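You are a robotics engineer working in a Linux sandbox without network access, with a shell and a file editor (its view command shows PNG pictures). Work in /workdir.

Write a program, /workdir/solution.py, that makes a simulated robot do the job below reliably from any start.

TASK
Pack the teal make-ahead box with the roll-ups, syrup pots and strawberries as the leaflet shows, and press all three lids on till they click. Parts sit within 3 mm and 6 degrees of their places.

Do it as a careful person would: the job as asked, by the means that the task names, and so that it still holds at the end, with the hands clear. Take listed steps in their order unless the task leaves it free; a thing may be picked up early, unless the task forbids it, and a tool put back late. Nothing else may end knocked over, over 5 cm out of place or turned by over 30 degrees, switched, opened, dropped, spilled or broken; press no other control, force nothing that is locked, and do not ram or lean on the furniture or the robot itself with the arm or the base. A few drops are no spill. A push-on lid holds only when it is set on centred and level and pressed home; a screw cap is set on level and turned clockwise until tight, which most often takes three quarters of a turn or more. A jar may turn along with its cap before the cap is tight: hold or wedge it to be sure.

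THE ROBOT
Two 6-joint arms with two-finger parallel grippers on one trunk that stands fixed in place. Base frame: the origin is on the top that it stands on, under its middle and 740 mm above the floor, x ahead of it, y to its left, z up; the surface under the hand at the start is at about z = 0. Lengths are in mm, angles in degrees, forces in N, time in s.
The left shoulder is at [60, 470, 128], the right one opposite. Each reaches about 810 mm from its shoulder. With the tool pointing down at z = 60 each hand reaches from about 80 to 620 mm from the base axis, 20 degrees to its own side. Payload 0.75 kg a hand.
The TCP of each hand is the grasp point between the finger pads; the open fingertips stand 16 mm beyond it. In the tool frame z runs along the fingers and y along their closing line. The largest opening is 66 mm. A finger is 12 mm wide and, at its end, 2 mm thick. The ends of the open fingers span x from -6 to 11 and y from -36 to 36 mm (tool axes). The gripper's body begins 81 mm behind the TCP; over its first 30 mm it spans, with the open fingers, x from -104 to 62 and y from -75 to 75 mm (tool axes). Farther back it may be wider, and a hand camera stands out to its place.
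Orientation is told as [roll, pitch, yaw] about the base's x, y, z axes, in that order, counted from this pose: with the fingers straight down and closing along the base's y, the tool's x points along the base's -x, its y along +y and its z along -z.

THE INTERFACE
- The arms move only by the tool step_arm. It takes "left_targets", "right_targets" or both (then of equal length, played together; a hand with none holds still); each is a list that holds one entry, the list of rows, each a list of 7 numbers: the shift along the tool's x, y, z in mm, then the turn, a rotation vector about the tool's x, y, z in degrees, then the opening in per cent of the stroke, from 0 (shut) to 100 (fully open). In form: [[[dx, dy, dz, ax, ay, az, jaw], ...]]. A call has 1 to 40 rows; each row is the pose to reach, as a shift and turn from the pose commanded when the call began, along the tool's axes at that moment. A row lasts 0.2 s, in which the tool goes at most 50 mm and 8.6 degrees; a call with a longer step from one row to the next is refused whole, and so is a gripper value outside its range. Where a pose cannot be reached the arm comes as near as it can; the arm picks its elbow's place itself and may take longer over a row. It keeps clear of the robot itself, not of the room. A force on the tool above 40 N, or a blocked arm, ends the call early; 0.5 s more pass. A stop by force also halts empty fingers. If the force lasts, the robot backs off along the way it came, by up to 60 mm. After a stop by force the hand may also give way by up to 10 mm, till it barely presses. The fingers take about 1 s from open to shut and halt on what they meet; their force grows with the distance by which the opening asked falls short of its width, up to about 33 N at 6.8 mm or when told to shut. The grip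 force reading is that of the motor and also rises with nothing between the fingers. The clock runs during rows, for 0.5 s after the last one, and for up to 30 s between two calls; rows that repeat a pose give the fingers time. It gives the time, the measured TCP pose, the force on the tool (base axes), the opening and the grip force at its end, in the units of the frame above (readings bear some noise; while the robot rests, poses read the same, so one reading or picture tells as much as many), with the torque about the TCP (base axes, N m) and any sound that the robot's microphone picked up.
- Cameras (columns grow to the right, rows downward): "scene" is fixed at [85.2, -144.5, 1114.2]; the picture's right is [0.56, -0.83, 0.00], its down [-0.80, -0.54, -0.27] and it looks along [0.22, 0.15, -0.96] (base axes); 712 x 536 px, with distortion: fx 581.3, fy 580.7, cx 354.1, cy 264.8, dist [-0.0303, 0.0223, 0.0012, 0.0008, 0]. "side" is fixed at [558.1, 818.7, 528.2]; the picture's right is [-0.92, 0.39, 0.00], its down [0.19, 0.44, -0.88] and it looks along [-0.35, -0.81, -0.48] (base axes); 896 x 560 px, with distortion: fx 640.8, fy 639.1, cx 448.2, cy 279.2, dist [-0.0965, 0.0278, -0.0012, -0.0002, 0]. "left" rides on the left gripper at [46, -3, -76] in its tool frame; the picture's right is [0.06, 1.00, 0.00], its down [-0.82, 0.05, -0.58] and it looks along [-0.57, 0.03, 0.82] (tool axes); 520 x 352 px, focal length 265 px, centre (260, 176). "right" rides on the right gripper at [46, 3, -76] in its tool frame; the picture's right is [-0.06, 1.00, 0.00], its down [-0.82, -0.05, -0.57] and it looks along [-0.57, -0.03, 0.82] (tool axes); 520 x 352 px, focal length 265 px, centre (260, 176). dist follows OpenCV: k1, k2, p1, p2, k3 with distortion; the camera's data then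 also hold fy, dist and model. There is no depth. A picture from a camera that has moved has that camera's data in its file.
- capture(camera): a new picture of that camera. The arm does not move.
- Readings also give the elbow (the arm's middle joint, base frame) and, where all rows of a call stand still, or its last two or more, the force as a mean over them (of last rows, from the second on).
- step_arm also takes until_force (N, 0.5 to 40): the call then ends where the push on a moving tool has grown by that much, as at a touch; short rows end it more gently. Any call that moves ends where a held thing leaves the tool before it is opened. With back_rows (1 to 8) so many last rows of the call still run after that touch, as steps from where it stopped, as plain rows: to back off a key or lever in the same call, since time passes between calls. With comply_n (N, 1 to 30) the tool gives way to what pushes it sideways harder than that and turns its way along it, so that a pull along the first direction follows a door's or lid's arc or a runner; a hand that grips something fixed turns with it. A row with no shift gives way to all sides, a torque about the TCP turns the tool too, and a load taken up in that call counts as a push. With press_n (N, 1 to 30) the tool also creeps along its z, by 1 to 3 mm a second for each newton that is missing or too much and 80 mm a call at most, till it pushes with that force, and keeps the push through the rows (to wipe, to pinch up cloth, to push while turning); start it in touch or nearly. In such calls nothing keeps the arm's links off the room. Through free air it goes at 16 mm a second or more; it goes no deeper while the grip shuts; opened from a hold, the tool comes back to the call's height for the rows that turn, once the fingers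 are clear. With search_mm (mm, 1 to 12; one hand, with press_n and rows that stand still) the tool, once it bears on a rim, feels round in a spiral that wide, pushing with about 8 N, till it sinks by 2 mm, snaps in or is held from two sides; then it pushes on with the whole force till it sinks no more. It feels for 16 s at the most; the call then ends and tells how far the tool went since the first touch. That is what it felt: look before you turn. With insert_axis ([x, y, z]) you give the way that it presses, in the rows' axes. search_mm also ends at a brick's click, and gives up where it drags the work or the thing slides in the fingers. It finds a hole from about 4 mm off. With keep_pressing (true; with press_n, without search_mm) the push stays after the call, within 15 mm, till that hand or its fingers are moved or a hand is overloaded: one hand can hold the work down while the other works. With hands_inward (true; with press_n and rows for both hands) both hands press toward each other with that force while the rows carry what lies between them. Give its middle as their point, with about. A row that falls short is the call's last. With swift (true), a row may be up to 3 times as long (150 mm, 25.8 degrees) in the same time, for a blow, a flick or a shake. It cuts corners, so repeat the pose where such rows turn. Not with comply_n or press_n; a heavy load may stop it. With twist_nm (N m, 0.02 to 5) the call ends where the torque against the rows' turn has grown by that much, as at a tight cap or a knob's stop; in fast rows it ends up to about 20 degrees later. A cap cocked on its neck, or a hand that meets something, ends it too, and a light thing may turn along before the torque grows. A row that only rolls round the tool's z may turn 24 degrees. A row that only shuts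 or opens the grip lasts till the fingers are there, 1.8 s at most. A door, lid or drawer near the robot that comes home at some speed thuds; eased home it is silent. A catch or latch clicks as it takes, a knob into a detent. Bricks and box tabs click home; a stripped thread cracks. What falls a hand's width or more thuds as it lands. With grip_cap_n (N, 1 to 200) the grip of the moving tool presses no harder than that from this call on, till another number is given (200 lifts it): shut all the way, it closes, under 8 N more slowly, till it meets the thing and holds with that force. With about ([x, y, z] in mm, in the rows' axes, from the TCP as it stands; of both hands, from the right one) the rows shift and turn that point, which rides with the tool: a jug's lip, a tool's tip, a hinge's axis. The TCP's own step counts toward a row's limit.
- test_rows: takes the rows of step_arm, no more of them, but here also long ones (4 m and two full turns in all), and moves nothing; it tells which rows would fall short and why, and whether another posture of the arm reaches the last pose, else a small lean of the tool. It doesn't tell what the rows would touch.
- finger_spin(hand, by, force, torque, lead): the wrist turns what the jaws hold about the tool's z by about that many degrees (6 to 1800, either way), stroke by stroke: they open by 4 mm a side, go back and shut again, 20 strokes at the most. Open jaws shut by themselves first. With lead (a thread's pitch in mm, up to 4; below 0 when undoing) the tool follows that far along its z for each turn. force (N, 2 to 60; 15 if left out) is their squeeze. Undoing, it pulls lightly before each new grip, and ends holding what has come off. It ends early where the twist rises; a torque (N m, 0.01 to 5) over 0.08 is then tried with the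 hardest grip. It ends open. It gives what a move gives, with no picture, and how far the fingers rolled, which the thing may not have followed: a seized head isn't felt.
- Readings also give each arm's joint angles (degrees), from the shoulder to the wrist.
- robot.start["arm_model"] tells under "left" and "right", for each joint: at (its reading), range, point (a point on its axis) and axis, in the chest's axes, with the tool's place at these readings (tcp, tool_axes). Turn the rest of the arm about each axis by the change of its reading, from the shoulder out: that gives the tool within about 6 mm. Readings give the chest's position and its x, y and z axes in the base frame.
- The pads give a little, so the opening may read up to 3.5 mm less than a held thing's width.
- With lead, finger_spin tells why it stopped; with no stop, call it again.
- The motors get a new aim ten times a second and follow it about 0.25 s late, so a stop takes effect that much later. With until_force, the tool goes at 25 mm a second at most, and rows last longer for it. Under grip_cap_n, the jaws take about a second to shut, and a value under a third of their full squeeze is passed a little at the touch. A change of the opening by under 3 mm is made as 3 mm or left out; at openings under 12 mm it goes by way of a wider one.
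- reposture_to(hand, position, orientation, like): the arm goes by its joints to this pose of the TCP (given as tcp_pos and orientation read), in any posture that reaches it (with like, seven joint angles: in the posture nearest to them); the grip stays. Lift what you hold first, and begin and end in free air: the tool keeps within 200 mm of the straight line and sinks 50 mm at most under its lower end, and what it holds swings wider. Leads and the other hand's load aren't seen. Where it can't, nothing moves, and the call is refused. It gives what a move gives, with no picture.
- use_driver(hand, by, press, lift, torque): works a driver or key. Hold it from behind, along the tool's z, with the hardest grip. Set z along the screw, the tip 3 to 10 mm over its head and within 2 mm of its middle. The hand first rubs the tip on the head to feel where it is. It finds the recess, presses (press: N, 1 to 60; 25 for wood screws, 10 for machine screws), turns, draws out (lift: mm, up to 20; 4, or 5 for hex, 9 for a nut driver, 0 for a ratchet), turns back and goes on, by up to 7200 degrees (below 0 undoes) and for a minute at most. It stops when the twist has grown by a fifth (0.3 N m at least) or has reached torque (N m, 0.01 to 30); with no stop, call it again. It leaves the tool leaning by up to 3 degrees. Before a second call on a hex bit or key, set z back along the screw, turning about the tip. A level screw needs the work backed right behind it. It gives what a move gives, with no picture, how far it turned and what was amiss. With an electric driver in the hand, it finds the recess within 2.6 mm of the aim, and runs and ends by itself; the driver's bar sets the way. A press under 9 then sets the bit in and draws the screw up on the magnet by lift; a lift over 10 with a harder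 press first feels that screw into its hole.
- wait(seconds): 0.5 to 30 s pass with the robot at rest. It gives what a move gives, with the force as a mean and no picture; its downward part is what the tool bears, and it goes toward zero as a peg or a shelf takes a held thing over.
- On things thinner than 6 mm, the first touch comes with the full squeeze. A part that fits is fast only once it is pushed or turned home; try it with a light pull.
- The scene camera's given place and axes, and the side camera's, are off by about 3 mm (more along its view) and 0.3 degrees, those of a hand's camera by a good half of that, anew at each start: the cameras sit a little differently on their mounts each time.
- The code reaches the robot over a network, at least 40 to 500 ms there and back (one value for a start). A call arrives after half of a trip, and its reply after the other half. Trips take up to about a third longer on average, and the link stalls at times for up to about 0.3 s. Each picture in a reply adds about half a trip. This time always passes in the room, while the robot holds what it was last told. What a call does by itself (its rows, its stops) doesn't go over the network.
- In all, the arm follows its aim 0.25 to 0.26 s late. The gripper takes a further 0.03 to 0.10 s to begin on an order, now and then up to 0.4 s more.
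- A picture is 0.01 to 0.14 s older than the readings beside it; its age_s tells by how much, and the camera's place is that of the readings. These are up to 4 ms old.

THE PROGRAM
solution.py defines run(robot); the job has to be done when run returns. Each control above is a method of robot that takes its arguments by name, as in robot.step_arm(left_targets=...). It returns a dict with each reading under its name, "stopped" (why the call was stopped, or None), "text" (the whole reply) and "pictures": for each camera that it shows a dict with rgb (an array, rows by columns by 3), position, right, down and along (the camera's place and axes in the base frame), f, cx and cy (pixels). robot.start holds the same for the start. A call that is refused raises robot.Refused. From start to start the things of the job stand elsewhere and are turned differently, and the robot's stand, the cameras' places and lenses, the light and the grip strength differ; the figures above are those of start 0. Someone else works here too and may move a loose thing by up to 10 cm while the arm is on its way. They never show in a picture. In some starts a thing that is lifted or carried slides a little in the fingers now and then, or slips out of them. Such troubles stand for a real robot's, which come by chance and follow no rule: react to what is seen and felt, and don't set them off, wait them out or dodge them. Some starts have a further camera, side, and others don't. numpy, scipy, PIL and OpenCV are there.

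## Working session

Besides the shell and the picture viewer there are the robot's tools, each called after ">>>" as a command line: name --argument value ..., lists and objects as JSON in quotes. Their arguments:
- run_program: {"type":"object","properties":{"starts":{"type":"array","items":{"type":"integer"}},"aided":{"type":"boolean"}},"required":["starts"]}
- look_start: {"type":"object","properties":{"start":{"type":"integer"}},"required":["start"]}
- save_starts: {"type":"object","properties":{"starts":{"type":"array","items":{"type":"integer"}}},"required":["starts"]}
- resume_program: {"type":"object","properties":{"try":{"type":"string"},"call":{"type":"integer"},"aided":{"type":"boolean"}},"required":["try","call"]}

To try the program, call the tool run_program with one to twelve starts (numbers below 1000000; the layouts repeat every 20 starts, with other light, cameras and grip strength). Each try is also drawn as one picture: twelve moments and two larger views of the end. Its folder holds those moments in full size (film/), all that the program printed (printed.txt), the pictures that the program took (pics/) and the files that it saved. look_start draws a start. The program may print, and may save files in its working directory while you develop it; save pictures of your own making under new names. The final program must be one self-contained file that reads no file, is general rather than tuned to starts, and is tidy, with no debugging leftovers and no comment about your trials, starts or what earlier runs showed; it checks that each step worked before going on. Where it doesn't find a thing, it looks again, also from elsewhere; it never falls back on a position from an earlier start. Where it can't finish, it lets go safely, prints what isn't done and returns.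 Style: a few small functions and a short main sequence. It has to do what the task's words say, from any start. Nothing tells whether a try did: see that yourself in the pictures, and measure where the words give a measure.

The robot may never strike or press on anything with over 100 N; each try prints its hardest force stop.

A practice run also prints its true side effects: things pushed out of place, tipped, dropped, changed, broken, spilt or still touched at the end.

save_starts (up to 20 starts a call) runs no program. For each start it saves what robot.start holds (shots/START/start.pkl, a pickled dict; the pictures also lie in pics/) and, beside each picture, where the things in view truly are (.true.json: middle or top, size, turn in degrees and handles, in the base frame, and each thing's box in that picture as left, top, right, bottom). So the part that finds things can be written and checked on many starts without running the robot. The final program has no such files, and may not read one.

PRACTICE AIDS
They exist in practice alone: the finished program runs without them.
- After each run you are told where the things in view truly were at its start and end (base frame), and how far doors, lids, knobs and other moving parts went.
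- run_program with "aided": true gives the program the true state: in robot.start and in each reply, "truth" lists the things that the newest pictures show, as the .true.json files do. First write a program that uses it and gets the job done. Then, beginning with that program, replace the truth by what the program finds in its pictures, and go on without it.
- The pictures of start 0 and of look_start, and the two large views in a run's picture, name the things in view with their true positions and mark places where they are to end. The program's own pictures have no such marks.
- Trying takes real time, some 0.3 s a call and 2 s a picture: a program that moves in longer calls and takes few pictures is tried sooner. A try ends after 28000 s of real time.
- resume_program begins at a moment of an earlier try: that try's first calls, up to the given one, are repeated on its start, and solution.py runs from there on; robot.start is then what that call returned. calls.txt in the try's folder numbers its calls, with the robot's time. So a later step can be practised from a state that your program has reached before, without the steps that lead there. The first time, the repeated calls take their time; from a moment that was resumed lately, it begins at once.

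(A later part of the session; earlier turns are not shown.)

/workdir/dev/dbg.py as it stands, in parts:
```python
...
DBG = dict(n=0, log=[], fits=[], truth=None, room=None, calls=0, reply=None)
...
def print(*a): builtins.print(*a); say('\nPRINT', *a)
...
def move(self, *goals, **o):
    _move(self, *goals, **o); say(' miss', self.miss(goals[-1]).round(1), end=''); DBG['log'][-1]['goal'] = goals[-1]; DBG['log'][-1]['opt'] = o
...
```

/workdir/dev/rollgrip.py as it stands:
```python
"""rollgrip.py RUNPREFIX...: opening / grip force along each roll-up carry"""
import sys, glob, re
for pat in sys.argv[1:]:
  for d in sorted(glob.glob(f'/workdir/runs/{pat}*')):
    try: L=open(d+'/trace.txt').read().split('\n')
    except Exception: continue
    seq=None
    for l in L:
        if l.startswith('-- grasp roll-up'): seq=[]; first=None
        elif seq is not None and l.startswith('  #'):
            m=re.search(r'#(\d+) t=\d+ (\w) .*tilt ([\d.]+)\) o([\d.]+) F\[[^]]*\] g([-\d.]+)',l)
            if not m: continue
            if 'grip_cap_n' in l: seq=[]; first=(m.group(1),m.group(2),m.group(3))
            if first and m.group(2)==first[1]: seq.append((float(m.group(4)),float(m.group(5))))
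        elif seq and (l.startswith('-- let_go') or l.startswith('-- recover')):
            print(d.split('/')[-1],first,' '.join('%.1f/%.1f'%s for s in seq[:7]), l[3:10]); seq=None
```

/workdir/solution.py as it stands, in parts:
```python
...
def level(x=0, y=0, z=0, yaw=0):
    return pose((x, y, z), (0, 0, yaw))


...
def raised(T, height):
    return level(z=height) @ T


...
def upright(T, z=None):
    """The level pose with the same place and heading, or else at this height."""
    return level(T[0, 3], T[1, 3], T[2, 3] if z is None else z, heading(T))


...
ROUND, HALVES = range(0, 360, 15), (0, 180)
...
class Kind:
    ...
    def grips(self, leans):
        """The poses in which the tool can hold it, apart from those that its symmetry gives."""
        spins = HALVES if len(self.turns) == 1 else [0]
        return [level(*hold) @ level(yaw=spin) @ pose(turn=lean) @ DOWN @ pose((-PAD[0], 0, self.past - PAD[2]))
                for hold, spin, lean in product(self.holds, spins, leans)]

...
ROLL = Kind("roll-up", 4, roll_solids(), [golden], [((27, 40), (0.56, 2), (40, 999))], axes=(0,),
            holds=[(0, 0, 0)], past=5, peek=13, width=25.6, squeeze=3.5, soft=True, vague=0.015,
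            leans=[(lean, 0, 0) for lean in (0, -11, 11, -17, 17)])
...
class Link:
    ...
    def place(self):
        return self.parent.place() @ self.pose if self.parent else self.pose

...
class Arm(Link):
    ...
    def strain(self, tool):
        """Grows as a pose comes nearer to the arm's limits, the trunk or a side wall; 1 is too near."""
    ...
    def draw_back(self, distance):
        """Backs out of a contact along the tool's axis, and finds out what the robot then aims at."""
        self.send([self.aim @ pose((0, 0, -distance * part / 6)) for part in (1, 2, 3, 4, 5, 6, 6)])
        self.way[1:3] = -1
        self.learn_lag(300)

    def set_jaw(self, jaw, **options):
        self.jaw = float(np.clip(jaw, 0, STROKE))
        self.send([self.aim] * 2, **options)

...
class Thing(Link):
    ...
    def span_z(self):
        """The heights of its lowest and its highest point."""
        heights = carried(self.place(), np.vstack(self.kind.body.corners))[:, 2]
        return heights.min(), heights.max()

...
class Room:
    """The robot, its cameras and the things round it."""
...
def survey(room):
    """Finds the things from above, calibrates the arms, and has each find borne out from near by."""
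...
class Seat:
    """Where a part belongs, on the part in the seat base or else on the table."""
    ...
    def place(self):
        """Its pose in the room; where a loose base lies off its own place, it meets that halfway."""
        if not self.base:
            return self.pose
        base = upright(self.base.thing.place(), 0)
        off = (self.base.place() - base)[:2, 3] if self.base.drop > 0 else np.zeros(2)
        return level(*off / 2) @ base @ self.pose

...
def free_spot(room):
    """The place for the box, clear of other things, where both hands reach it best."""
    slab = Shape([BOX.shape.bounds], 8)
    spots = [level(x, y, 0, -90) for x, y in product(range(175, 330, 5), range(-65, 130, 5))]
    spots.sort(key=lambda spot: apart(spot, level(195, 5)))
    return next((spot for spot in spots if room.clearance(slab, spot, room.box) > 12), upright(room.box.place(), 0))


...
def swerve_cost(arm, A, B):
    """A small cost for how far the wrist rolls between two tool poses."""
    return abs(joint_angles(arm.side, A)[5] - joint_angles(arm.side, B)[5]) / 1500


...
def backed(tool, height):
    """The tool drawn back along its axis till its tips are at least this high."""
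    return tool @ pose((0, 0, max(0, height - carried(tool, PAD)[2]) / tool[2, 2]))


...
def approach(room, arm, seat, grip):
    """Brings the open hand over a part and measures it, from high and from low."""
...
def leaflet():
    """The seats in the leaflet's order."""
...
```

```bash
cd /workdir && python3 dev/rollgrip.py 037 032 | cut -c1-170
```

```text
037_start60 ('183', 'l', '17.2') 21.1/3.3 21.3/3.4 21.3/4.3 21.3/3.7 21.3/4.1 21.3/3.7 21.3/4.1 let_go 
037_start60 ('215', 'l', '17.3') 22.2/3.0 22.2/3.0 22.2/3.0 22.2/3.3 22.2/3.3 22.2/3.4 22.2/2.7 let_go 
037_start60 ('248', 'l', '11.4') 21.8/3.5 21.8/3.2 21.8/3.1 21.8/3.4 21.8/3.3 21.8/2.7 21.8/3.2 let_go 
037_start60 ('280', 'l', '11.0') 22.8/2.3 22.8/2.4 22.8/2.5 22.8/2.4 22.8/3.2 22.8/2.5 22.8/2.3 let_go 
037_start72 ('198', 'l', '17.1') 20.9/10.5 21.3/4.6 21.3/5.0 21.3/4.8 21.3/4.4 21.3/4.8 21.3/4.5 let_go 
037_start72 ('230', 'l', '17.2') 20.5/8.7 20.5/5.2 20.5/4.3 20.5/4.9 20.5/5.1 20.5/4.8 20.5/4.7 let_go 
037_start72 ('262', 'l', '11.2') 21.7/3.4 21.7/3.2 21.7/3.7 21.7/4.2 21.7/3.5 21.7/3.7 21.7/3.2 let_go 
037_start72 ('293', 'l', '11.0') 19.4/8.6 17.5/4.8 17.5/4.6 17.5/4.6 17.5/5.1 17.5/5.3 recover
037_start72 ('338', 'l', '11.1') 16.7/8.9 recover
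037_start73 ('246', 'l', '17.0') 20.5/8.1 21.1/4.0 21.1/3.8 21.1/3.7 21.1/3.6 21.1/3.6 21.1/3.8 let_go 
037_start73 ('278', 'l', '17.3') 22.0/3.6 22.0/4.0 22.0/3.1 22.0/3.3 22.0/3.2 22.0/3.5 22.0/3.4 let_go 
037_start73 ('309', 'l', '11.2') 20.8/2.5 21.4/3.9 21.4/4.9 21.4/4.0 21.4/4.7 21.4/4.1 21.4/3.7 let_go 
037_start73 ('342', 'l', '11.1') 21.1/1.8 21.4/4.6 23.2/1.7 23.2/2.1 23.2/1.7 23.2/1.8 23.2/1.5 let_go 
037_start74 ('196', 'l', '17.1') 21.0/1.0 21.3/3.9 21.3/4.0 21.3/4.1 21.3/4.2 21.3/4.0 21.3/3.8 let_go 
037_start74 ('228', 'l', '17.4') 20.7/2.4 21.3/3.8 21.3/3.9 21.3/3.9 21.3/4.2 21.3/4.2 21.3/3.9 let_go 
037_start74 ('262', 'l', '11.4') 21.0/1.6 21.9/3.8 21.9/3.9 21.9/3.9 21.9/4.0 21.9/3.7 21.9/3.5 let_go 
037_start74 ('295', 'l', '11.1') 23.1/2.5 22.8/1.9 22.8/2.1 22.8/2.4 22.8/1.9 22.8/1.8 22.8/2.3 let_go 
037_start77 ('195', 'l', '17.1') 21.2/9.4 21.2/3.5 21.2/4.4 21.2/3.9 21.2/4.2 21.2/4.0 21.2/4.1 let_go 
037_start77 ('227', 'l', '17.1') 20.2/9.2 21.2/4.9 21.2/4.2 21.2/4.5 21.2/4.2 21.2/4.3 21.2/4.9 let_go 
037_start77 ('259', 'l', '11.0') 21.2/1.2 22.0/3.2 22.0/3.7 22.0/3.3 22.0/3.3 22.0/3.2 22.0/3.4 let_go 
037_start77 ('291', 'l', '10.9') 21.2/1.4 21.6/3.7 21.6/3.5 21.6/3.3 21.6/3.8 21.6/4.0 21.6/4.0 let_go 
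037_start77 ('317', 'l', '11.0') 23.0/0.9 23.4/1.3 let_go 
037_start78 ('186', 'l', '17.1') 21.7/2.4 22.0/3.0 21.7/3.2 21.7/2.9 21.7/3.5 21.7/3.1 21.7/2.8 let_go 
037_start78 ('217', 'l', '17.1') 21.7/3.7 21.7/3.4 21.7/2.9 21.7/3.6 21.7/2.9 21.7/3.9 21.7/3.2 let_go 
037_start78 ('244', 'l', '17.1') 22.0/1.5 22.4/1.9 22.4/2.0 let_go 
037_start78 ('286', 'l', '11.2') 22.0/3.6 22.0/3.0 22.0/3.3 22.0/2.6 22.0/2.9 22.0/3.2 22.0/3.6 let_go 
037_start78 ('318', 'l', '11.2') 22.4/2.8 22.4/3.2 22.4/2.9 22.4/2.3 22.4/3.0 22.4/2.9 22.4/2.9 let_go 
037_start79 ('188', 'l', '17.1') 20.2/9.5 20.7/4.8 20.7/4.2 20.7/4.2 20.7/4.3 20.7/5.1 20.7/4.7 let_go 
037_start79 ('221', 'l', '17.3') 22.1/2.5 22.3/2.8 22.3/2.7 22.3/2.7 22.3/3.1 22.3/3.1 22.3/3.6 let_go 
037_start79 ('253', 'l', '11.3') 21.9/3.7 21.9/3.0 21.9/3.1 21.9/3.6 21.9/3.0 21.9/3.5 21.9/3.1 let_go 
037_start79 ('284', 'l', '10.9') 20.2/2.4 20.7/4.4 20.7/4.2 20.7/4.3 20.7/3.3 20.7/4.4 20.7/3.8 let_go 
037_start80 ('194', 'l', '17.2') 20.2/1.5 21.1/4.5 21.1/4.3 21.1/4.3 21.1/4.4 21.1/4.1 21.1/4.2 let_go 
037_start80 ('225', 'l', '17.3') 20.7/0.8 20.8/4.5 20.8/4.5 20.8/4.3 20.8/3.9 20.8/4.2 20.8/4.3 let_go 
037_start80 ('260', 'l', '11.7') 19.8/1.4 20.6/4.0 20.6/4.0 20.6/4.0 20.6/4.4 20.6/4.4 20.6/3.7 let_go 
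037_start80 ('291', 'l', '11.0') 22.6/2.3 22.6/2.5 22.6/2.3 22.6/2.2 22.6/1.7 22.6/2.2 22.6/2.3 let_go 
037_start81 ('220', 'l', '17.1') 22.1/2.4 22.2/2.7 22.2/2.7 22.2/3.1 22.2/2.8 22.2/2.0 22.2/2.5 let_go 
037_start81 ('252', 'l', '17.4') 21.3/8.9 21.3/3.6 21.3/4.4 21.3/4.3 21.3/3.9 21.3/4.0 21.3/3.6 let_go 
037_start81 ('284', 'l', '11.4') 20.8/1.7 21.3/4.4 21.3/4.3 21.3/4.0 21.3/4.4 21.3/4.9 21.3/4.4 let_go 
037_start81 ('316', 'l', '11.1') 22.3/2.6 22.3/2.2 22.3/2.3 22.3/2.5 22.3/2.2 22.3/2.1 22.3/2.3 let_go 
037_start82 ('187', 'l', '17.2') 20.2/0.8 21.1/3.6 21.1/4.0 21.1/4.2 21.1/4.2 21.1/4.4 21.1/4.2 let_go 
037_start82 ('219', 'l', '17.3') 22.1/3.6 22.1/3.1 22.1/3.4 22.1/3.4 22.1/3.6 22.1/3.7 22.1/3.2 let_go 
037_start82 ('250', 'l', '10.7') 20.2/7.8 21.1/4.8 21.1/4.4 21.1/4.4 21.1/3.7 21.1/4.5 21.1/4.6 let_go 
037_start82 ('282', 'l', '11.3') 20.4/1.4 21.4/4.3 21.4/3.4 21.4/3.9 21.4/4.4 21.4/4.3 21.4/4.1 let_go 
032_start60 ('184', 'l', '17.1') 20.5/9.3 20.5/4.8 20.5/4.3 20.5/5.3 20.5/4.8 20.5/5.2 20.5/4.6 let_go 
032_start60 ('218', 'l', '17.0') 20.3/1.5 21.1/3.8 21.1/3.8 21.1/3.8 21.1/3.6 21.1/4.2 21.1/3.8 let_go 
032_start60 ('251', 'l', '11.0') 19.0/9.1 19.6/4.7 19.6/4.4 19.6/4.9 19.6/4.4 19.6/4.9 19.6/4.2 let_go 
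032_start60 ('277', 'l', '11.0') 19.0/7.3 19.2/4.5 19.2/4.3 19.2/4.4 let_go 
032_start60 ('294', 'l', '11.0') 17.9/4.3 18.9/4.8 18.9/5.2 let_go 
032_start60 ('335', 'l', '11.2') 21.6/3.6 21.6/3.1 21.6/3.7 21.6/3.4 21.6/4.0 21.6/3.7 21.6/3.6 let_go 
032_start61 ('189', 'l', '17.1') 21.6/4.1 21.4/3.9 21.4/3.4 21.4/3.1 21.4/3.6 21.4/3.8 21.4/3.7 let_go 
032_start61 ('220', 'l', '16.9') 22.9/2.2 21.6/3.7 21.6/4.1 21.6/4.2 21.6/3.4 21.6/4.3 21.6/3.8 let_go 
032_start61 ('253', 'l', '11.2') 21.2/3.5 21.2/4.2 21.2/4.3 21.2/3.9 21.2/3.9 21.2/4.1 21.2/3.9 let_go 
032_start61 ('286', 'l', '11.1') 21.6/4.4 21.4/4.3 21.4/4.2 21.4/4.7 21.4/4.0 21.4/3.6 21.4/4.0 let_go 
032_start69 ('211', 'l', '17.3') 19.6/0.4 20.0/4.0 20.0/4.5 20.0/4.4 20.0/4.2 20.0/4.4 20.0/3.8 let_go 
032_start69 ('243', 'l', '17.1') 20.8/2.1 21.2/3.7 21.2/4.1 21.2/4.4 21.2/3.9 21.2/3.6 21.2/3.6 let_go 
032_start69 ('315', 'l', '16.9') 20.8/1.3 21.6/4.4 21.6/4.2 21.6/3.9 21.6/4.7 21.6/4.0 21.6/4.0 let_go 
032_start69 ('346', 'l', '11.1') 22.0/10.7 21.2/4.1 21.2/4.2 21.2/4.3 21.2/3.9 21.2/4.1 21.2/4.1 let_go 
032_start71 ('185', 'l', '17.1') 22.0/3.0 22.0/3.6 22.0/3.2 22.0/3.2 22.0/3.6 22.0/3.5 22.0/3.6 let_go 
032_start71 ('216', 'l', '16.9') 21.2/4.8 21.2/4.3 21.2/4.5 21.2/4.6 21.2/4.9 21.2/4.6 21.2/4.9 let_go 
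032_start71 ('248', 'l', '10.5') 21.2/3.8 21.2/4.4 21.2/4.1 21.2/4.4 21.2/3.8 21.2/4.5 21.2/4.3 let_go 
032_start71 ('280', 'l', '11.0') 21.8/3.5 21.6/3.8 21.6/3.4 21.6/3.4 21.6/3.3 21.6/3.8 21.6/3.8 let_go 
032_start72 ('182', 'l', '17.2') 21.7/3.8 21.7/3.2 21.7/3.6 21.7/3.1 21.7/3.6 21.7/2.7 21.7/3.4 let_go 
032_start72 ('214', 'l', '16.9') 21.7/3.5 21.7/3.5 21.7/3.9 21.7/3.7 21.7/3.3 21.7/3.3 21.7/3.2 let_go 
032_start72 ('246', 'l', '11.0') 19.8/11.0 20.5/4.3 20.5/5.0 20.5/4.7 20.5/5.0 20.5/4.5 20.5/4.9 let_go 
032_start72 ('278', 'l', '11.1') 19.8/0.5 20.1/4.2 20.1/4.2 20.1/4.4 20.1/4.4 20.1/4.4 20.1/4.7 let_go 
032_start72 ('306', 'l', '11.0') 19.4/4.2 19.8/4.7 19.8/4.3 19.8/4.8 let_go 
032_start72 ('531', 'l', '11.1') 20.9/2.8 20.9/2.1 20.9/2.7 20.9/2.7 20.9/2.8 let_go 
032_start72 ('549', 'l', '11.2') 19.4/2.1 19.4/5.1 19.4/5.3 let_go 
032_start72 ('565', 'l', '10.9') 18.6/12.4 19.0/4.8 19.0/4.5 let_go 
032_start73 ('182', 'l', '17.4') 21.7/3.0 21.7/3.3 21.7/3.6 21.7/3.5 21.7/3.5 21.7/3.3 21.7/3.3 let_go 
032_start73 ('215', 'l', '17.0') 21.4/4.2 21.4/4.3 21.4/4.2 21.4/4.0 21.4/4.3 21.4/4.3 21.4/4.5 let_go 
032_start73 ('246', 'l', '11.0') 22.3/2.7 22.3/2.7 22.3/3.1 21.1/4.7 21.1/3.9 21.1/4.0 21.1/4.5 let_go 
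032_start73 ('273', 'l', '11.2') 21.4/3.5 21.4/3.3 21.4/2.9 21.4/3.4 let_go 
032_start73 ('290', 'l', '11.3') 22.0/2.7 22.0/2.6 let_go 
032_start73 ('305', 'l', '11.2') 19.8/8.1 20.8/4.6 let_go 
032_start73 ('325', 'l', '11.0') 21.1/4.5 21.1/4.4 21.1/4.3 21.1/5.0 21.1/4.4 21.1/4.5 21.1/4.8 let_go 
032_start74 ('186', 'l', '17.3') 21.6/3.0 21.6/3.4 21.6/3.2 21.6/3.0 21.6/3.4 21.6/3.2 21.6/3.1 let_go 
032_start74 ('215', 'l', '17.1') 21.0/7.7 21.0/4.3 21.0/4.3 let_go 
032_start74 ('231', 'l', '17.1') 21.3/4.0 21.3/3.2 21.3/3.0 21.3/3.7 let_go 
032_start74 ('276', 'l', '17.4') 21.3/4.3 21.3/4.9 21.3/4.3 21.3/4.3 21.3/4.6 21.3/4.5 21.3/4.0 let_go 
032_start74 ('330', 'l', '10.8') 20.7/6.5 21.3/4.2 21.3/4.6 21.3/4.0 21.3/4.2 21.3/4.1 21.3/4.7 let_go 
032_start74 ('365', 'l', '10.9') 20.7/1.2 21.3/3.5 let_go 
032_start74 ('385', 'l', '10.9') 20.4/9.2 21.0/5.1 21.0/5.2 21.0/5.1 21.0/4.5 21.0/5.0 21.0/4.3 let_go 
032_start75 ('220', 'l', '17.6') 20.2/8.6 20.2/4.6 20.2/4.7 20.2/5.5 20.2/5.4 20.2/5.0 20.2/4.7 let_go 
032_start75 ('252', 'l', '16.7') 20.6/7.3 20.9/4.4 20.9/4.2 20.9/4.8 20.9/4.1 20.9/4.0 20.9/4.4 let_go 
032_start75 ('283', 'l', '11.0') 20.7/5.5 20.6/5.5 20.6/5.3 20.6/5.2 20.6/5.6 20.6/5.3 20.6/5.4 let_go 
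032_start75 ('317', 'l', '10.8') 21.6/3.4 21.8/3.5 21.8/3.5 21.8/3.9 21.8/3.1 21.8/3.4 21.8/2.9 let_go 
032_start76 ('197', 'l', '17.2') 19.9/9.4 20.3/4.3 20.3/4.5 20.3/4.3 20.3/4.3 20.3/3.9 20.3/3.9 let_go 
032_start76 ('228', 'l', '17.0') 22.0/3.2 22.0/3.3 22.0/3.0 22.0/3.0 22.0/3.5 22.0/3.5 22.0/3.3 let_go 
032_start76 ('260', 'l', '11.0') 22.0/2.7 22.0/3.5 22.0/2.4 22.0/3.0 22.0/2.9 22.0/2.5 22.0/2.8 let_go 
032_start76 ('292', 'l', '11.3') 20.3/10.7 20.7/4.0 20.7/4.2 20.7/4.4 20.7/4.4 20.7/4.6 20.7/4.1 let_go 
032_start77 ('202', 'l', '17.3') 20.9/2.1 21.2/3.5 21.2/3.5 21.2/4.1 21.2/4.0 21.2/3.7 21.2/3.7 let_go 
032_start77 ('230', 'l', '17.1') 20.5/7.9 21.2/3.6 let_go 
032_start77 ('250', 'l', '16.9') 20.9/4.2 21.2/4.5 21.2/4.5 21.2/4.7 21.2/5.1 21.2/4.7 21.2/4.0 let_go 
032_start77 ('277', 'l', '17.1') 20.5/2.3 20.9/4.9 20.9/4.4 20.9/4.3 20.9/4.7 let_go 
032_start77 ('338', 'l', '16.9') 20.9/1.7 20.9/4.9 20.9/4.7 let_go 
032_start77 ('354', 'l', '17.0') 21.2/4.7 20.9/4.3 20.9/4.6 20.9/4.2 let_go 
032_start77 ('395', 'l', '17.1') 22.0/3.0 22.0/3.2 let_go 
032_start77 ('410', 'l', '16.9') 19.4/9.3 20.2/4.9 20.2/4.5 20.2/5.2 20.2/4.8 let_go 
032_start77 ('456', 'l', '11.1') 20.2/9.3 20.9/5.1 20.9/5.2 20.9/4.5 20.9/4.7 20.9/4.2 20.9/4.3 let_go 
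032_start77 ('490', 'l', '11.1') 21.2/4.8 21.2/4.7 21.2/4.4 let_go 
032_start77 ('511', 'l', '11.0') 22.3/2.8 22.3/2.0 22.3/2.7 22.3/2.9 22.3/3.1 22.3/2.5 22.3/2.9 let_go 
```

```bash
cd /workdir && for r in 033 034 035 036; do echo == $r; cut -c1-200 runs/${r}_start60/printed.txt | head -24; done; ls dev w | head -100
```

```text
== 033
20 ['19.6/2.0']
20 ['20.3/0.0']
20 ['21.3/0.1']
20 ['20.4/0.1']
20 ['21.4/0.1']
20 ['20.4/0.0']
20 ['21.4/0.1']
21,0 ['20.4/0.0', '17.2/2.7', '17.2/2.4']
21,0 ['20.2/0.0', '15.9/2.4', '16.4/4.9']
21,0 ['21.4/0.2', '16.4/3.5', '16.6/4.8']
21,0 ['20.2/1.6', '19.4/1.9', '19.4/2.1']
21,0 ['17.7/21.6', '16.4/4.0', '16.4/4.0']
21,0 ['20.5/0.6', '17.6/3.1', '17.8/4.3']
21,0 ['21.3/1.0', '20.2/3.0', '20.2/2.7']
22.5,0 ['21.1/2.0', '18.2/4.7', '18.3/5.0']
22.5,0 ['23.3/0.0', '17.8/1.1', '18.7/4.0']
22.5,0 ['23.7/0.2', '17.9/3.0', '18.5/4.2']
22.5,0 ['23.4/0.0', '19.2/3.9', '19.2/4.1']
22.5,0 ['21.7/1.3', '20.7/1.8', '20.7/2.2']
22.5,0 ['23.7/0.2', '20.0/7.5', '19.8/3.2']
22.5,0 ['23.8/0.0', '19.9/3.4', '20.0/3.3']
19.5 ['20.0/2.3', '19.9/0.0']
19.5 ['19.9/0.0', '19.9/0.0']
19.5 ['20.9/0.1', '20.9/0.1']
== 034
1 41.0/0.1(676) ['22.2/2.8(699)', '22.1/3.1(712)', '22.0/3.1(725)']
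1 29.0/0.0(740) ['22.6/2.0(757)', '20.0/4.2(776)', '20.0/4.1(789)']
1 34.1/0.1(804) ['21.6/1.9(825)', '21.3/2.1(838)', '21.3/2.7(851)']
1 40.3/0.0(866) ['21.8/1.6(891)', '19.4/4.6(910)', '19.2/3.9(923)']
1 29.2/0.1(938) ['22.5/0.8(955)', '19.2/5.3(973)', '19.2/4.6(986)']
1 34.2/0.1(5) ['18.9/7.8(32)', '19.5/3.9(45)', '19.5/3.6(58)']
1 39.5/0.1(73) ['21.1/2.1(98)', '18.9/4.9(116)', '18.9/4.9(129)']
1 28.9/0.1(144) ['21.4/0.8(163)', '18.2/4.0(182)', '18.3/4.8(195)']
1 34.3/0.0(210) ['20.8/1.4(237)', '18.2/4.9(255)', '18.2/4.8(268)']
1 40.2/0.1(283) ['21.4/0.4(308)', '18.5/4.6(327)', '18.5/4.5(340)']
2 40.4/0.1(357) ['18.9/3.6(383)', '18.9/3.7(395)', '18.9/3.9(408)']
2 28.9/0.1(423) ['19.8/1.9(442)', '17.7/2.6(460)', '18.3/4.5(473)']
2 34.3/0.0(488) ['17.2/4.6(515)', '18.5/3.9(528)', '18.5/4.2(541)']
2 40.6/0.0(558) ['19.6/2.5(582)', '18.5/4.2(600)', '18.5/4.6(614)']
2 28.5/0.0(628) ['19.5/2.7(645)', '19.2/3.1(658)', '19.2/2.9(671)']
2 34.3/0.1(686) ['18.7/3.6(709)', '18.6/3.4(722)', '18.6/3.7(735)']
2 39.6/0.0(750) ['17.2/2.0(781)', '18.3/4.3(794)', '18.3/4.5(807)']
2 29.2/0.1(822) ['19.8/1.2(841)', '19.5/2.7(854)', '19.5/2.0(866)']
2 33.5/0.0(881) ['17.2/9.8(912)', '18.1/4.9(925)', '17.9/5.1(937)']
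2 40.0/0.1(954) ['16.9/9.3(984)', '17.9/5.1(997)', '17.9/5.6(10)']
3 39.9/0.0(27) ['19.1/2.7(54)', '19.1/2.9(67)', '19.0/2.5(80)']
3 29.0/0.0(95) ['17.2/10.0(119)', '17.9/4.4(132)', '17.9/4.2(145)']
3 34.1/0.1(160) ['18.1/4.4(188)', '18.1/4.1(201)', '18.1/4.4(214)']
3 40.0/0.0(231) ['19.2/2.8(258)', '16.9/8.9(276)', '17.6/5.0(289)']
== 035
2.5 41.0/0.1 ['22.9/1.6', '22.9/2.1', '22.9/2.3']
2.5 29.9/0.1 ['19.8/1.0', '20.2/3.2', '20.2/3.7']
2.5 34.2/0.0 ['21.8/1.8', '21.8/1.6', '21.8/2.2']
2.5 31.9/0.2 ['20.0/5.1', '19.9/4.2', '19.9/5.0']
2.5 38.0/0.1 ['19.2/2.0', '19.5/4.3', '19.5/4.8']
2.5 33.5/0.1 ['21.2/1.6', '21.1/2.0', '21.1/1.9']
2.5 41.1/0.1 ['20.5/2.6', '20.5/3.1', '20.5/2.6']
2.5 29.5/0.0 ['18.7/11.4', '19.0/4.6', '19.0/4.7']
2.5 35.0/0.1 ['19.4/3.7', '19.4/3.7', '19.4/3.4']
2.5 31.5/0.1 ['18.7/2.9', '19.1/3.8', '19.0/3.5']
2.5 38.0/0.1 ['20.7/1.7', '20.7/1.7', '20.7/1.5']
2.5 32.8/0.1 ['18.3/2.8', '18.9/3.7', '18.9/4.3']
3 41.9/0.2 ['18.2/9.5', '18.6/4.3', '18.6/3.9']
3 29.6/0.0 ['17.6/9.4', '18.3/4.7', '18.3/4.5']
3 34.3/0.0 ['17.6/2.9', '18.2/4.6', '18.3/4.3']
3 31.3/0.3 ['19.5/2.5', '19.5/3.0', '19.5/2.0']
3 37.4/0.2 ['19.5/2.5', '19.5/2.7', '19.5/2.2']
3 32.5/0.1 ['17.3/8.6', '18.1/4.7', '18.1/4.6']
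3 41.1/0.1 ['19.9/2.2', '19.9/2.1', '19.9/2.2']
3 29.9/0.0 ['18.7/3.5', '18.9/3.7', '18.9/3.6']
3 34.8/0.1 ['19.8/1.7', '19.8/2.0', '19.8/2.6']
3 31.9/0.0 ['19.8/2.2', '19.8/2.4', '19.8/2.5']
3 37.7/0.0 ['19.8/1.2', '19.8/1.8', '19.8/2.0']
3 32.8/0.0 ['17.7/11.1', '18.1/5.4', '18.1/4.9']
== 036
41.0/0.1(676) 22.4/7.2(700) 21.3/2.9(713)
29.4/0.0(728) 21.3/3.0(748) 21.3/2.3(761)
34.3/0.1(776) 20.5/7.8(795) 21.2/2.9(808)
31.2/0.0(823) 20.8/8.5(839) 21.2/3.6(852)
37.2/0.1(869) 21.1/7.6(891) 20.5/0.0(898)
32.6/0.2(913) 21.2/0.2(930) 21.2/0.1(943)
41.2/0.0(958) 19.4/0.8(995) 19.4/0.9(8)
29.4/0.0(23) 18.7/0.4(44) 21.7/0.1(57)
34.7/0.0(72) 19.8/0.2(99) 19.8/0.1(112)
31.9/0.0(127) 20.8/0.1(150) 20.8/0.0(162)
37.8/0.0(179) 19.9/0.0(215) 19.9/0.3(228)
32.9/0.0(243) 21.8/0.0(268) 21.8/0.1(281)
41.9/0.1(298) 19.1/0.8(346) 19.1/0.9(359)
29.1/0.1(374) 21.1/0.2(399) 21.1/0.0(412)
34.1/0.1(427) 19.4/1.1(460) 19.4/1.0(473)
31.5/0.1(488) 19.6/0.5(515) 19.6/0.2(528)
37.6/0.0(543) 20.5/0.3(584) 20.7/0.4(597)
32.8/0.0(612) 19.0/2.3(645) 19.0/2.2(658)
dev:
b1.py
berry.py
bias.py
breach.py
btilt.py
byaw.py
c1.py
c2.py
cal55.py
caldata.py
calfit.py
calrep.py
calres.py
cap.py
case.py
cases.py
checks.py
dbg.py
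ed.py
er.py
ex1.py
ex2.py
ex3.py
ex4.py
ex_roll.py
exlib.py
f1.py
final.py
fit.py
graze.py
heap.py
heldno.py
heldroll.py
heldtrue.py
hints.py
inner.py
ins.py
jl.py
k1.py
k2.py
k3.py
k4.py
kin_test.py
lag.py
lag2.py
lag3.py
leaf.py
leaf2.py
leaf3.py
lv.py
mk.sh
multi.py
multi2.py
old
ov.py
p1.py
p125.py
p2.py
p3.py
p4.py
plot.py
potdbg.py
potpic.py
pots.py
pots2.py
pots3.py
pots4.py
q1.py
q2.py
q3.py
q4.py
q5.py
q6.py
r1.py
r2.py
r3.py
r4.py
reachmap.py
rebuild.py
recall.py
relbias.py
release.py
replay.py
rolldata.py
rollgrip.py
rolltint.py
s1.py
s2.py
s3.py
scene.py
score.py
seen.py
seg.sh
settle.py
settle2.py
sheet.py
slide2.py
slide3.py
slides.py
```

```bash
cd /workdir && cat dev/ex_roll.py; head -5 runs/036_start60/calls.txt; ls runs/036_start60; grep -n "grip_cap" runs/037_start72/calls.txt | cut -c1-200 | head -20
```

```text
def _run(robot):
    room, seats = Room(robot), leaflet()
    survey(room)
    seats[0].pose = free_spot(room); seats[0].thing = room.box
    rolls = sorted([t for t in room.things if t.kind is ROLL], key=lambda t: -t.place()[0, 3])
    arm = room.arms['left']
    for thing, (cap, n, pre) in zip(rolls, PLAN[int(robot.start['left_tcp_pos'][0] * 10) % 2]):
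        seat = Seat(ROLL, None, thing.place(), 9, thing=thing)
        grip = min((level(yaw=t) @ ROLL.grips()[0] for t in HALVES), key=lambda g: arm.strain(thing.place() @ g) + swerve_cost(arm, arm.pose, thing.place() @ g))
        approach(room, arm, seat, grip)
        tool = upright(thing.place()) @ grip
        arm.set_jaw(40); arm.move(backed(tool, thing.span_z()[1] + 5), pace=8); arm.move(tool, pace=5, touch=True)
        out = []
        for k in range(n):
            try:
                arm.set_jaw(pre); arm.set_jaw(0, grip_cap_n=cap); a = (arm.opening, DBG['reply']['left_grasp_force']); arm.set_jaw(0)
                out.append((*a, arm.opening, DBG['reply']['left_grasp_force']))
            except Setback as e: out.append(str(e)[:30])
        print('cap', cap, 'from', pre, out)
        arm.set_jaw(40); arm.draw_back(70)
def watch(*a): pass
PLAN = [[(4, 6, 40), (2.5, 6, 40), (4, 6, 30), (6, 1, 40)], [(3, 6, 40), (2, 6, 40), (3, 6, 30), (8, 1, 40)]]
1 2.9 s step_arm
2 3.2 s capture
3 7.8 s step_arm
4 8.2 s capture
5 8.8 s capture
calls.txt
film
film.png
printed.txt
solution.py
```

```bash
cd /workdir && tail -30 dev/dbg.py && cat > dev/ex_roll2.py <<'EOF'


def _run(robot):
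    room, seats = Room(robot), leaflet()
    survey(room)
    seats[0].pose = free_spot(room); seats[0].thing = room.box
    rolls = sorted([t for t in room.things if t.kind is ROLL], key=lambda t: -t.place()[0, 3])
    arm = room.arms['left']
    for thing, cap in zip(rolls, (1, 1.5, 2, 2.5)):
        seat = Seat(ROLL, None, thing.place(), 9, thing=thing)
        grip = min((level(yaw=t) @ ROLL.grips([(0, 0, 0)])[0] for t in HALVES), key=lambda g: arm.strain(thing.place() @ g) + swerve_cost(arm, arm.pose, thing.place() @ g))
        approach(room, arm, seat, grip)
        tool = upright(thing.place()) @ grip
        arm.set_jaw(40); arm.move(backed(tool, thing.span_z()[1] + 5), pace=8); arm.move(tool, pace=5, touch=True)
        out = []
        f = lambda: '%.1f/%.1f' % (arm.opening, DBG['reply']['left_grasp_force'])
        for k in range(10):
            try:
                arm.set_jaw(0, grip_cap_n=cap); a = f()
                arm.move(raised(tool, 25), pace=6, touch=True); b = f()
                arm.move(raised(tool, 1), pace=6, touch=True)
                out.append(a + '>' + b + '>' + f())
                arm.set_jaw(41 - 3.7 * (k % 4))
                arm.move(tool, pace=5, touch=True)
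            except Setback as e: out.append(str(e)[:30])
        print('cap', cap, ' '.join(out))
        arm.set_jaw(40); arm.draw_back(70)
def watch(*a): pass
EOF
cat dev/src/*.py dev/dbg.py dev/ex_roll2.py > solution.py; grep -n "_run" dev/dbg.py
```

```text
    finally: Room.fit = f0
    DBG['n'] += 1; say(f"\nLOOK {DBG['n']} #{DBG['calls']} {arm.side} 0s: CAL <{ok} {' '.join(scores)}>", end=''); record(self, arm.side)
    return ok
Room.calibrate_arm = cal
def _wrap(name):
    f = globals()[name]
    def g(*a, **k):
        say(f"\n-- {name}", *[x.kind.name for x in a if isinstance(x, (Seat, Thing))], *[x.side for x in a if isinstance(x, Arm)], end='')
        return f(*a, **k)
    globals()[name] = g
for _n in ('fill', 'approach', 'grasp', 'shift', 'carry', 'insert', 'let_go', 'press', 'recover'): _wrap(_n)
_lower = lower
def lower(room, arm, seat, turn, height):
    _lower(room, arm, seat, turn, height); say(' OFF', seat.offset().round(1), end='')
_filled = Seat.filled
def filled(self, margin=0):
    ok = _filled(self, margin)
    if margin and ok: return ok
    say(f"\nCHECK {self.kind.name} {ok} offset {self.offset()} tries {self.tries} rel {twist(inv(self.place()) @ self.thing.place()).round(1)}", end='')
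    B = [true_pose(t) for t in DBG['truth'] or [] if t['name'] == 'make-ahead box']
    c = [t for t in DBG['truth'] or [] if NAMES.get(t['name']) is self.kind]
    if B and c and self.base and self.tries:
        t = min(c, key=lambda t: norm(t['centre'] - self.thing.place()[:3, 3])); say(' TRUE in box', show(inv(B[0]) @ true_pose(t)), t['tilt'], end='')
    return ok
Seat.filled = filled
_run = run
def run(robot):
    try: _run(Spy(robot))
    except Exception: print(traceback.format_exc())
    finally: pickle.dump(DBG['log'], open(os.environ.get('LOG', 'log.pkl'), 'wb'))
108:_run = run
110:    try: _run(Spy(robot))
```

>>> run_program --starts '[72,60,79]' --aided true

```text
start 72: the program ran to its end; ended at 415 s after 262 calls; force stops 0; side effects: none; picture: runs/038_start72/film.png
truly, at the start (base frame, mm): make-ahead box middle [266.0, -34.0, 28.0], turned -7.0 degrees; long divider middle [283.0, -260.0, 27.0], turned -90.0 degrees; short divider middle [243.0, -225.0, 27.0], turned -90.0 degrees; roll-up rack middle [410.0, 380.0, 24.0], turned -90.0 degrees; french toast roll-up middle [484.0, 225.0, 22.0], turned -90.0 degrees; french toast roll-up middle [428.0, 225.0, 22.0], turned -90.0 degrees; french toast roll-up middle [372.0, 225.0, 22.0], turned -90.0 degrees; french toast roll-up middle [316.0, 225.0, 22.0], turned -90.0 degrees; syrup pot middle [260.0, 410.0, 21.0], turned -90.0 degrees; garnish strawberry middle [253.0, 260.0, 21.0], turned -90.0 degrees; syrup pot middle [260.0, 335.0, 21.0], turned -90.0 degrees; garnish strawberry middle [253.0, 185.0, 21.0], turned -90.0 degrees; syrup pot lid middle [135.0, -312.0, 5.0], turned -47.0 degrees; syrup pot lid middle [255.0, -425.0, 9.0], turned -90.0 degrees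; make-ahead box lid middle [415.0, -315.0, 18.0], turned -90.0 degrees; roll-up tray middle [365.0, 295.0, 9.0], turned -90.0 degrees
truly, at the end (base frame, mm): make-ahead box middle [266.0, -34.0, 28.0], turned -7.0 degrees; long divider middle [283.0, -260.0, 27.0], turned -90.0 degrees; short divider middle [243.0, -225.0, 27.0], turned -90.0 degrees; roll-up rack middle [410.0, 380.0, 24.0], turned -90.0 degrees; french toast roll-up middle [485.0, 226.0, 22.0], turned -89.0 degrees; french toast roll-up middle [430.0, 222.0, 22.0], turned -90.0 degrees; french toast roll-up middle [373.0, 224.0, 22.0], turned -90.0 degrees; french toast roll-up middle [317.0, 220.0, 22.0], turned -90.0 degrees; syrup pot middle [260.0, 410.0, 21.0], turned -90.0 degrees; garnish strawberry middle [253.0, 260.0, 21.0], turned -90.0 degrees; syrup pot middle [260.0, 335.0, 21.0], turned -90.0 degrees; garnish strawberry middle [253.0, 185.0, 21.0], turned -90.0 degrees; syrup pot lid middle [135.0, -312.0, 5.0], turned -47.0 degrees; syrup pot lid middle [255.0, -425.0, 9.0], turned -90.0 degrees; make-ahead box lid middle [415.0, -315.0, 18.0], turned -90.0 degrees; roll-up tray middle [365.0, 295.0, 9.0], turned -90.0 degrees
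cap 1 24.3/0.9>24.3/1.4>24.3/1.0 22.4/3.1>22.4/2.8>22.4/3.5 24.7/0.6>24.3/0.6>24.3/0.9 23.9/1.1>23.9/1.7>23.9/1.8 23.6/1.5>23.6/1.5>23.6/2.3 22.4/3.0>22.4/2.4>22.4/3.1 22.8/4.3>22.4/2.4>22.4/2.3 23.9/1.4>23.9/1.3>23.9/1.1 22.4/2.5>22.4/2.8>22.4/2.3 24.7/0.4>24.7/0.4>24.7/0.9
cap 1.5 23.2/1.6>23.2/1.9>23.2/1.3 22.4/3.2>22.4/3.0>22.4/2.9 stopped in row 5 (left hand):  0.0/8.2>0.0/7.6>0.0/8.2 23.6/1.4>23.6/1.3>23.6/1.0 23.2/2.2>23.2/1.5>23.2/1.5 24.3/1.1>21.7/3.6>21.7/3.5 23.9/1.0>20.9/3.6>20.9/3.7 23.6/1.0>23.6/1.2>23.6/1.5 21.3/2.9>21.7/3.5>21.7/4.0
cap 2 20.5/12.5>20.9/3.9>20.9/4.4 22.8/1.4>22.8/1.6>22.8/1.9 20.1/8.9>20.5/4.4>20.5/4.5 20.1/10.9>20.9/4.2>20.9/4.3 23.2/1.2>23.2/1.4>23.2/0.8 22.8/1.6>22.8/1.7>22.8/1.7 22.4/1.5>22.4/2.3>22.4/1.4 20.1/2.1>20.5/4.5>20.5/4.7 23.2/1.9>23.2/1.4>23.2/1.7 22.8/1.4>22.8/1.4>22.8/1.7
cap 2.5 22.8/2.4>22.8/2.8>22.8/2.4 20.1/11.2>20.5/4.7>20.5/5.0 22.8/2.0>22.8/1.9>22.8/2.0 20.1/12.3>20.5/4.6>20.5/5.0 20.1/7.0>20.1/5.1>20.1/4.4 22.8/1.4>22.8/1.5>22.8/1.4 19.8/1.2>20.9/3.8>20.9/3.7 20.1/10.5>20.5/4.6>20.5/4.6 22.0/2.2>22.0/1.9>22.0/1.7 22.4/2.0>22.4/1.4>22.4/1.8

start 60: the program ran to its end; ended at 521 s after 265 calls; force stops 0; side effects: bb roll1 broken; picture: runs/038_start60/film.png
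truly, at the start (base frame, mm): make-ahead box middle [344.0, -11.0, 28.0], turned -83.0 degrees; long divider middle [283.0, -260.0, 27.0], turned -90.0 degrees; short divider middle [243.0, -225.0, 27.0], turned -90.0 degrees; roll-up rack middle [395.0, 359.0, 24.0], turned 87.0 degrees; french toast roll-up middle [484.0, 225.0, 22.0], turned -90.0 degrees; french toast roll-up middle [428.0, 225.0, 22.0], turned -90.0 degrees; french toast roll-up middle [372.0, 225.0, 22.0], turned -90.0 degrees; french toast roll-up middle [316.0, 225.0, 22.0], turned -90.0 degrees; syrup pot middle [260.0, 410.0, 21.0], turned -90.0 degrees; garnish strawberry middle [253.0, 260.0, 21.0], turned -90.0 degrees; syrup pot middle [260.0, 335.0, 21.0], turned -90.0 degrees; garnish strawberry middle [253.0, 185.0, 21.0], turned -90.0 degrees; syrup pot lid middle [132.0, -285.0, 5.0], turned 85.0 degrees; syrup pot lid middle [264.0, -447.0, 9.0], turned -79.0 degrees; make-ahead box lid middle [415.0, -315.0, 18.0], turned -90.0 degrees; make-ahead box leaflet middle [630.0, -10.0, 133.0], turned -90.0 degrees
truly, at the end (base frame, mm): make-ahead box middle [344.0, -11.0, 28.0], turned -83.0 degrees; long divider middle [283.0, -260.0, 27.0], turned -90.0 degrees; short divider middle [243.0, -225.0, 27.0], turned -90.0 degrees; roll-up rack middle [394.0, 359.0, 24.0], turned 87.0 degrees; french toast roll-up middle [483.0, 230.0, 22.0], turned -90.0 degrees; french toast roll-up middle [425.0, 231.0, 22.0], turned -90.0 degrees; french toast roll-up middle [370.0, 228.0, 22.0], turned -90.0 degrees; french toast roll-up middle [314.0, 225.0, 22.0], turned -90.0 degrees; syrup pot middle [259.0, 411.0, 21.0], turned -90.0 degrees; garnish strawberry middle [252.0,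 261.0, 21.0], turned -90.0 degrees; syrup pot middle [259.0, 336.0, 21.0], turned -90.0 degrees; garnish strawberry middle [252.0, 186.0, 21.0], turned -90.0 degrees; syrup pot lid middle [132.0, -285.0, 5.0], turned 85.0 degrees; syrup pot lid middle [264.0, -447.0, 9.0], turned -79.0 degrees; make-ahead box lid middle [415.0, -315.0, 18.0], turned -90.0 degrees; roll-up tray middle [364.0, 295.0, 9.0], turned -90.0 degrees
cap 1 24.3/0.5>23.0/1.8>23.1/1.9 22.4/3.8>22.1/2.9>22.4/3.6 24.6/0.4>24.4/0.3>20.4/3.3 23.9/0.6>20.2/4.5>20.7/3.6 23.0/1.5>23.0/0.8>23.0/0.7 22.6/1.5>22.6/0.9>22.6/0.6 22.1/1.6>22.1/1.2>22.1/1.5 21.8/1.9>21.8/2.6>21.8/2.0 20.9/3.1>20.8/2.6>20.9/2.4 22.4/1.6>22.2/1.1>22.4/1.6
cap 1.5 23.5/1.0>20.5/3.3>20.9/3.3 22.4/1.5>22.4/1.2>22.4/1.5 22.4/1.9>22.2/2.2>22.5/2.6 20.2/1.0>19.2/4.0>19.5/3.8 20.2/4.1>19.9/3.3>20.0/2.8 18.9/2.3>19.2/3.7>19.4/3.3 21.7/1.6>21.7/0.6>21.1/1.2 20.9/2.1>20.9/2.0>20.9/2.0 19.6/3.5>19.5/3.4>19.6/3.9 21.8/1.2>20.7/1.8>20.7/1.9
cap 2 22.6/2.1>22.8/1.8>22.8/2.2 22.8/2.2>22.8/2.3>22.6/1.9 20.0/2.1>20.7/4.0>20.7/4.0 19.8/3.4>20.3/4.5>20.3/4.8 22.2/1.7>22.2/1.5>22.2/2.1 22.8/1.8>22.8/0.8>22.8/1.6 22.4/1.8>22.4/1.6>22.4/2.3 19.5/13.0>19.8/4.3>19.8/4.3 19.2/13.2>19.5/4.3>19.5/4.5 21.8/1.3>21.8/1.6>21.4/2.0
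cap 2.5 23.7/2.0>21.1/4.8>21.1/3.9 23.0/2.0>23.1/1.9>23.1/1.6 22.6/1.9>22.6/2.7>22.6/2.2 20.5/12.3>20.4/4.8>20.4/4.7 19.4/0.3>20.4/4.4>20.4/4.7 19.8/10.9>20.2/4.4>20.2/5.2 22.2/2.7>22.2/1.6>22.2/2.0 20.2/14.1>20.2/4.8>20.2/4.0 19.6/12.6>19.9/4.2>19.9/4.8 19.5/7.8>19.9/4.4>19.9/5.2

start 79: the program ran to its end; ended at 538 s after 265 calls; force stops 0; side effects: none; picture: runs/038_start79/film.png
truly, at the start (base frame, mm): make-ahead box middle [299.0, -30.0, 28.0], turned 3.0 degrees; long divider middle [283.0, -260.0, 27.0], turned -90.0 degrees; short divider middle [243.0, -225.0, 27.0], turned -90.0 degrees; roll-up rack middle [410.0, 380.0, 24.0], turned -90.0 degrees; french toast roll-up middle [484.0, 225.0, 22.0], turned -90.0 degrees; french toast roll-up middle [428.0, 225.0, 22.0], turned -90.0 degrees; french toast roll-up middle [372.0, 225.0, 22.0], turned -90.0 degrees; french toast roll-up middle [316.0, 225.0, 22.0], turned -90.0 degrees; syrup pot middle [260.0, 410.0, 21.0], turned -90.0 degrees; garnish strawberry middle [253.0, 260.0, 21.0], turned -90.0 degrees; syrup pot middle [260.0, 335.0, 21.0], turned -90.0 degrees; garnish strawberry middle [253.0, 185.0, 21.0], turned -90.0 degrees; syrup pot lid middle [94.0, -338.0, 5.0], turned -48.0 degrees; syrup pot lid middle [255.0, -425.0, 9.0], turned -90.0 degrees; make-ahead box lid middle [415.0, -315.0, 18.0], turned -90.0 degrees; roll-up tray middle [365.0, 295.0, 9.0], turned -90.0 degrees
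truly, at the end (base frame, mm): make-ahead box middle [299.0, -30.0, 28.0], turned 3.0 degrees; long divider middle [283.0, -260.0, 27.0], turned -90.0 degrees; short divider middle [243.0, -225.0, 27.0], turned -90.0 degrees; roll-up rack middle [410.0, 380.0, 24.0], turned -90.0 degrees; french toast roll-up middle [485.0, 224.0, 22.0], turned -90.0 degrees; french toast roll-up middle [430.0, 222.0, 22.0], turned -90.0 degrees; french toast roll-up middle [372.0, 226.0, 22.0], turned -90.0 degrees; french toast roll-up middle [318.0, 217.0, 21.0], turned -90.0 degrees; syrup pot middle [260.0, 410.0, 21.0], turned -90.0 degrees; garnish strawberry middle [253.0, 260.0, 21.0], turned -90.0 degrees; syrup pot middle [260.0, 335.0, 21.0], turned -90.0 degrees; garnish strawberry middle [253.0, 185.0, 21.0], turned -90.0 degrees; syrup pot lid middle [94.0, -338.0, 5.0], turned -48.0 degrees; syrup pot lid middle [255.0, -425.0, 9.0], turned -90.0 degrees; make-ahead box lid middle [415.0, -315.0, 18.0], turned -90.0 degrees; roll-up tray middle [365.0, 295.0, 9.0], turned -90.0 degrees
cap 1 24.4/0.9>24.4/0.6>24.4/1.2 22.5/4.0>22.3/3.3>22.3/2.9 24.6/0.9>24.6/0.6>24.6/0.5 24.4/11.2>21.9/3.8>21.9/3.5 23.5/0.9>23.5/1.8>23.5/1.4 22.5/3.6>22.3/2.8>22.3/3.1 24.6/0.7>24.6/0.7>24.6/1.1 23.9/1.0>23.9/1.1>23.9/0.8 24.4/1.2>24.4/1.0>24.4/1.7 22.5/3.8>22.3/3.2>22.3/2.3
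cap 1.5 23.5/1.6>23.5/1.6>23.5/1.4 21.6/3.1>21.6/2.8>21.6/2.8 21.2/10.4>21.4/4.2>21.4/4.7 stopped in row 5 (left hand):  0.0/9.4>0.0/9.7>0.0/9.4 20.9/3.7>21.4/3.9>21.4/3.7 21.2/1.0>21.4/4.0>21.4/4.3 23.7/0.9>21.2/3.4>21.2/4.0 24.6/0.5>21.4/3.9>21.4/4.0 21.9/10.4>21.4/4.2>21.4/3.7
cap 2 23.7/1.2>23.7/1.2>23.7/1.4 20.7/9.4>20.7/4.5>20.7/4.3 22.5/2.3>22.5/1.7>22.5/1.8 20.2/2.7>20.9/4.2>20.9/4.2 23.2/0.6>23.2/0.9>23.2/1.0 22.8/1.3>22.8/2.0>23.0/2.2 20.2/6.1>20.5/4.2>20.5/4.4 19.8/12.9>20.0/4.3>20.0/4.8 19.3/2.6>20.0/4.5>20.0/3.6 22.3/0.7>22.3/1.1>22.3/1.4
cap 2.5 stopped in row 6 (left hand):  0.0/13.3>0.0/12.9>0.0/13.0 22.3/2.4>22.3/2.3>22.3/2.0 21.6/5.3>21.6/3.9>21.6/3.7 23.2/2.3>23.2/1.7>23.2/1.9 23.2/1.8>23.0/1.5>23.0/1.5 21.2/0.7>21.6/3.8>21.6/3.9 20.7/0.4>20.9/4.5>20.9/4.2 23.5/1.7>20.2/9.3>20.9/3.9 20.5/2.4>22.5/1.7>22.5/2.3
```

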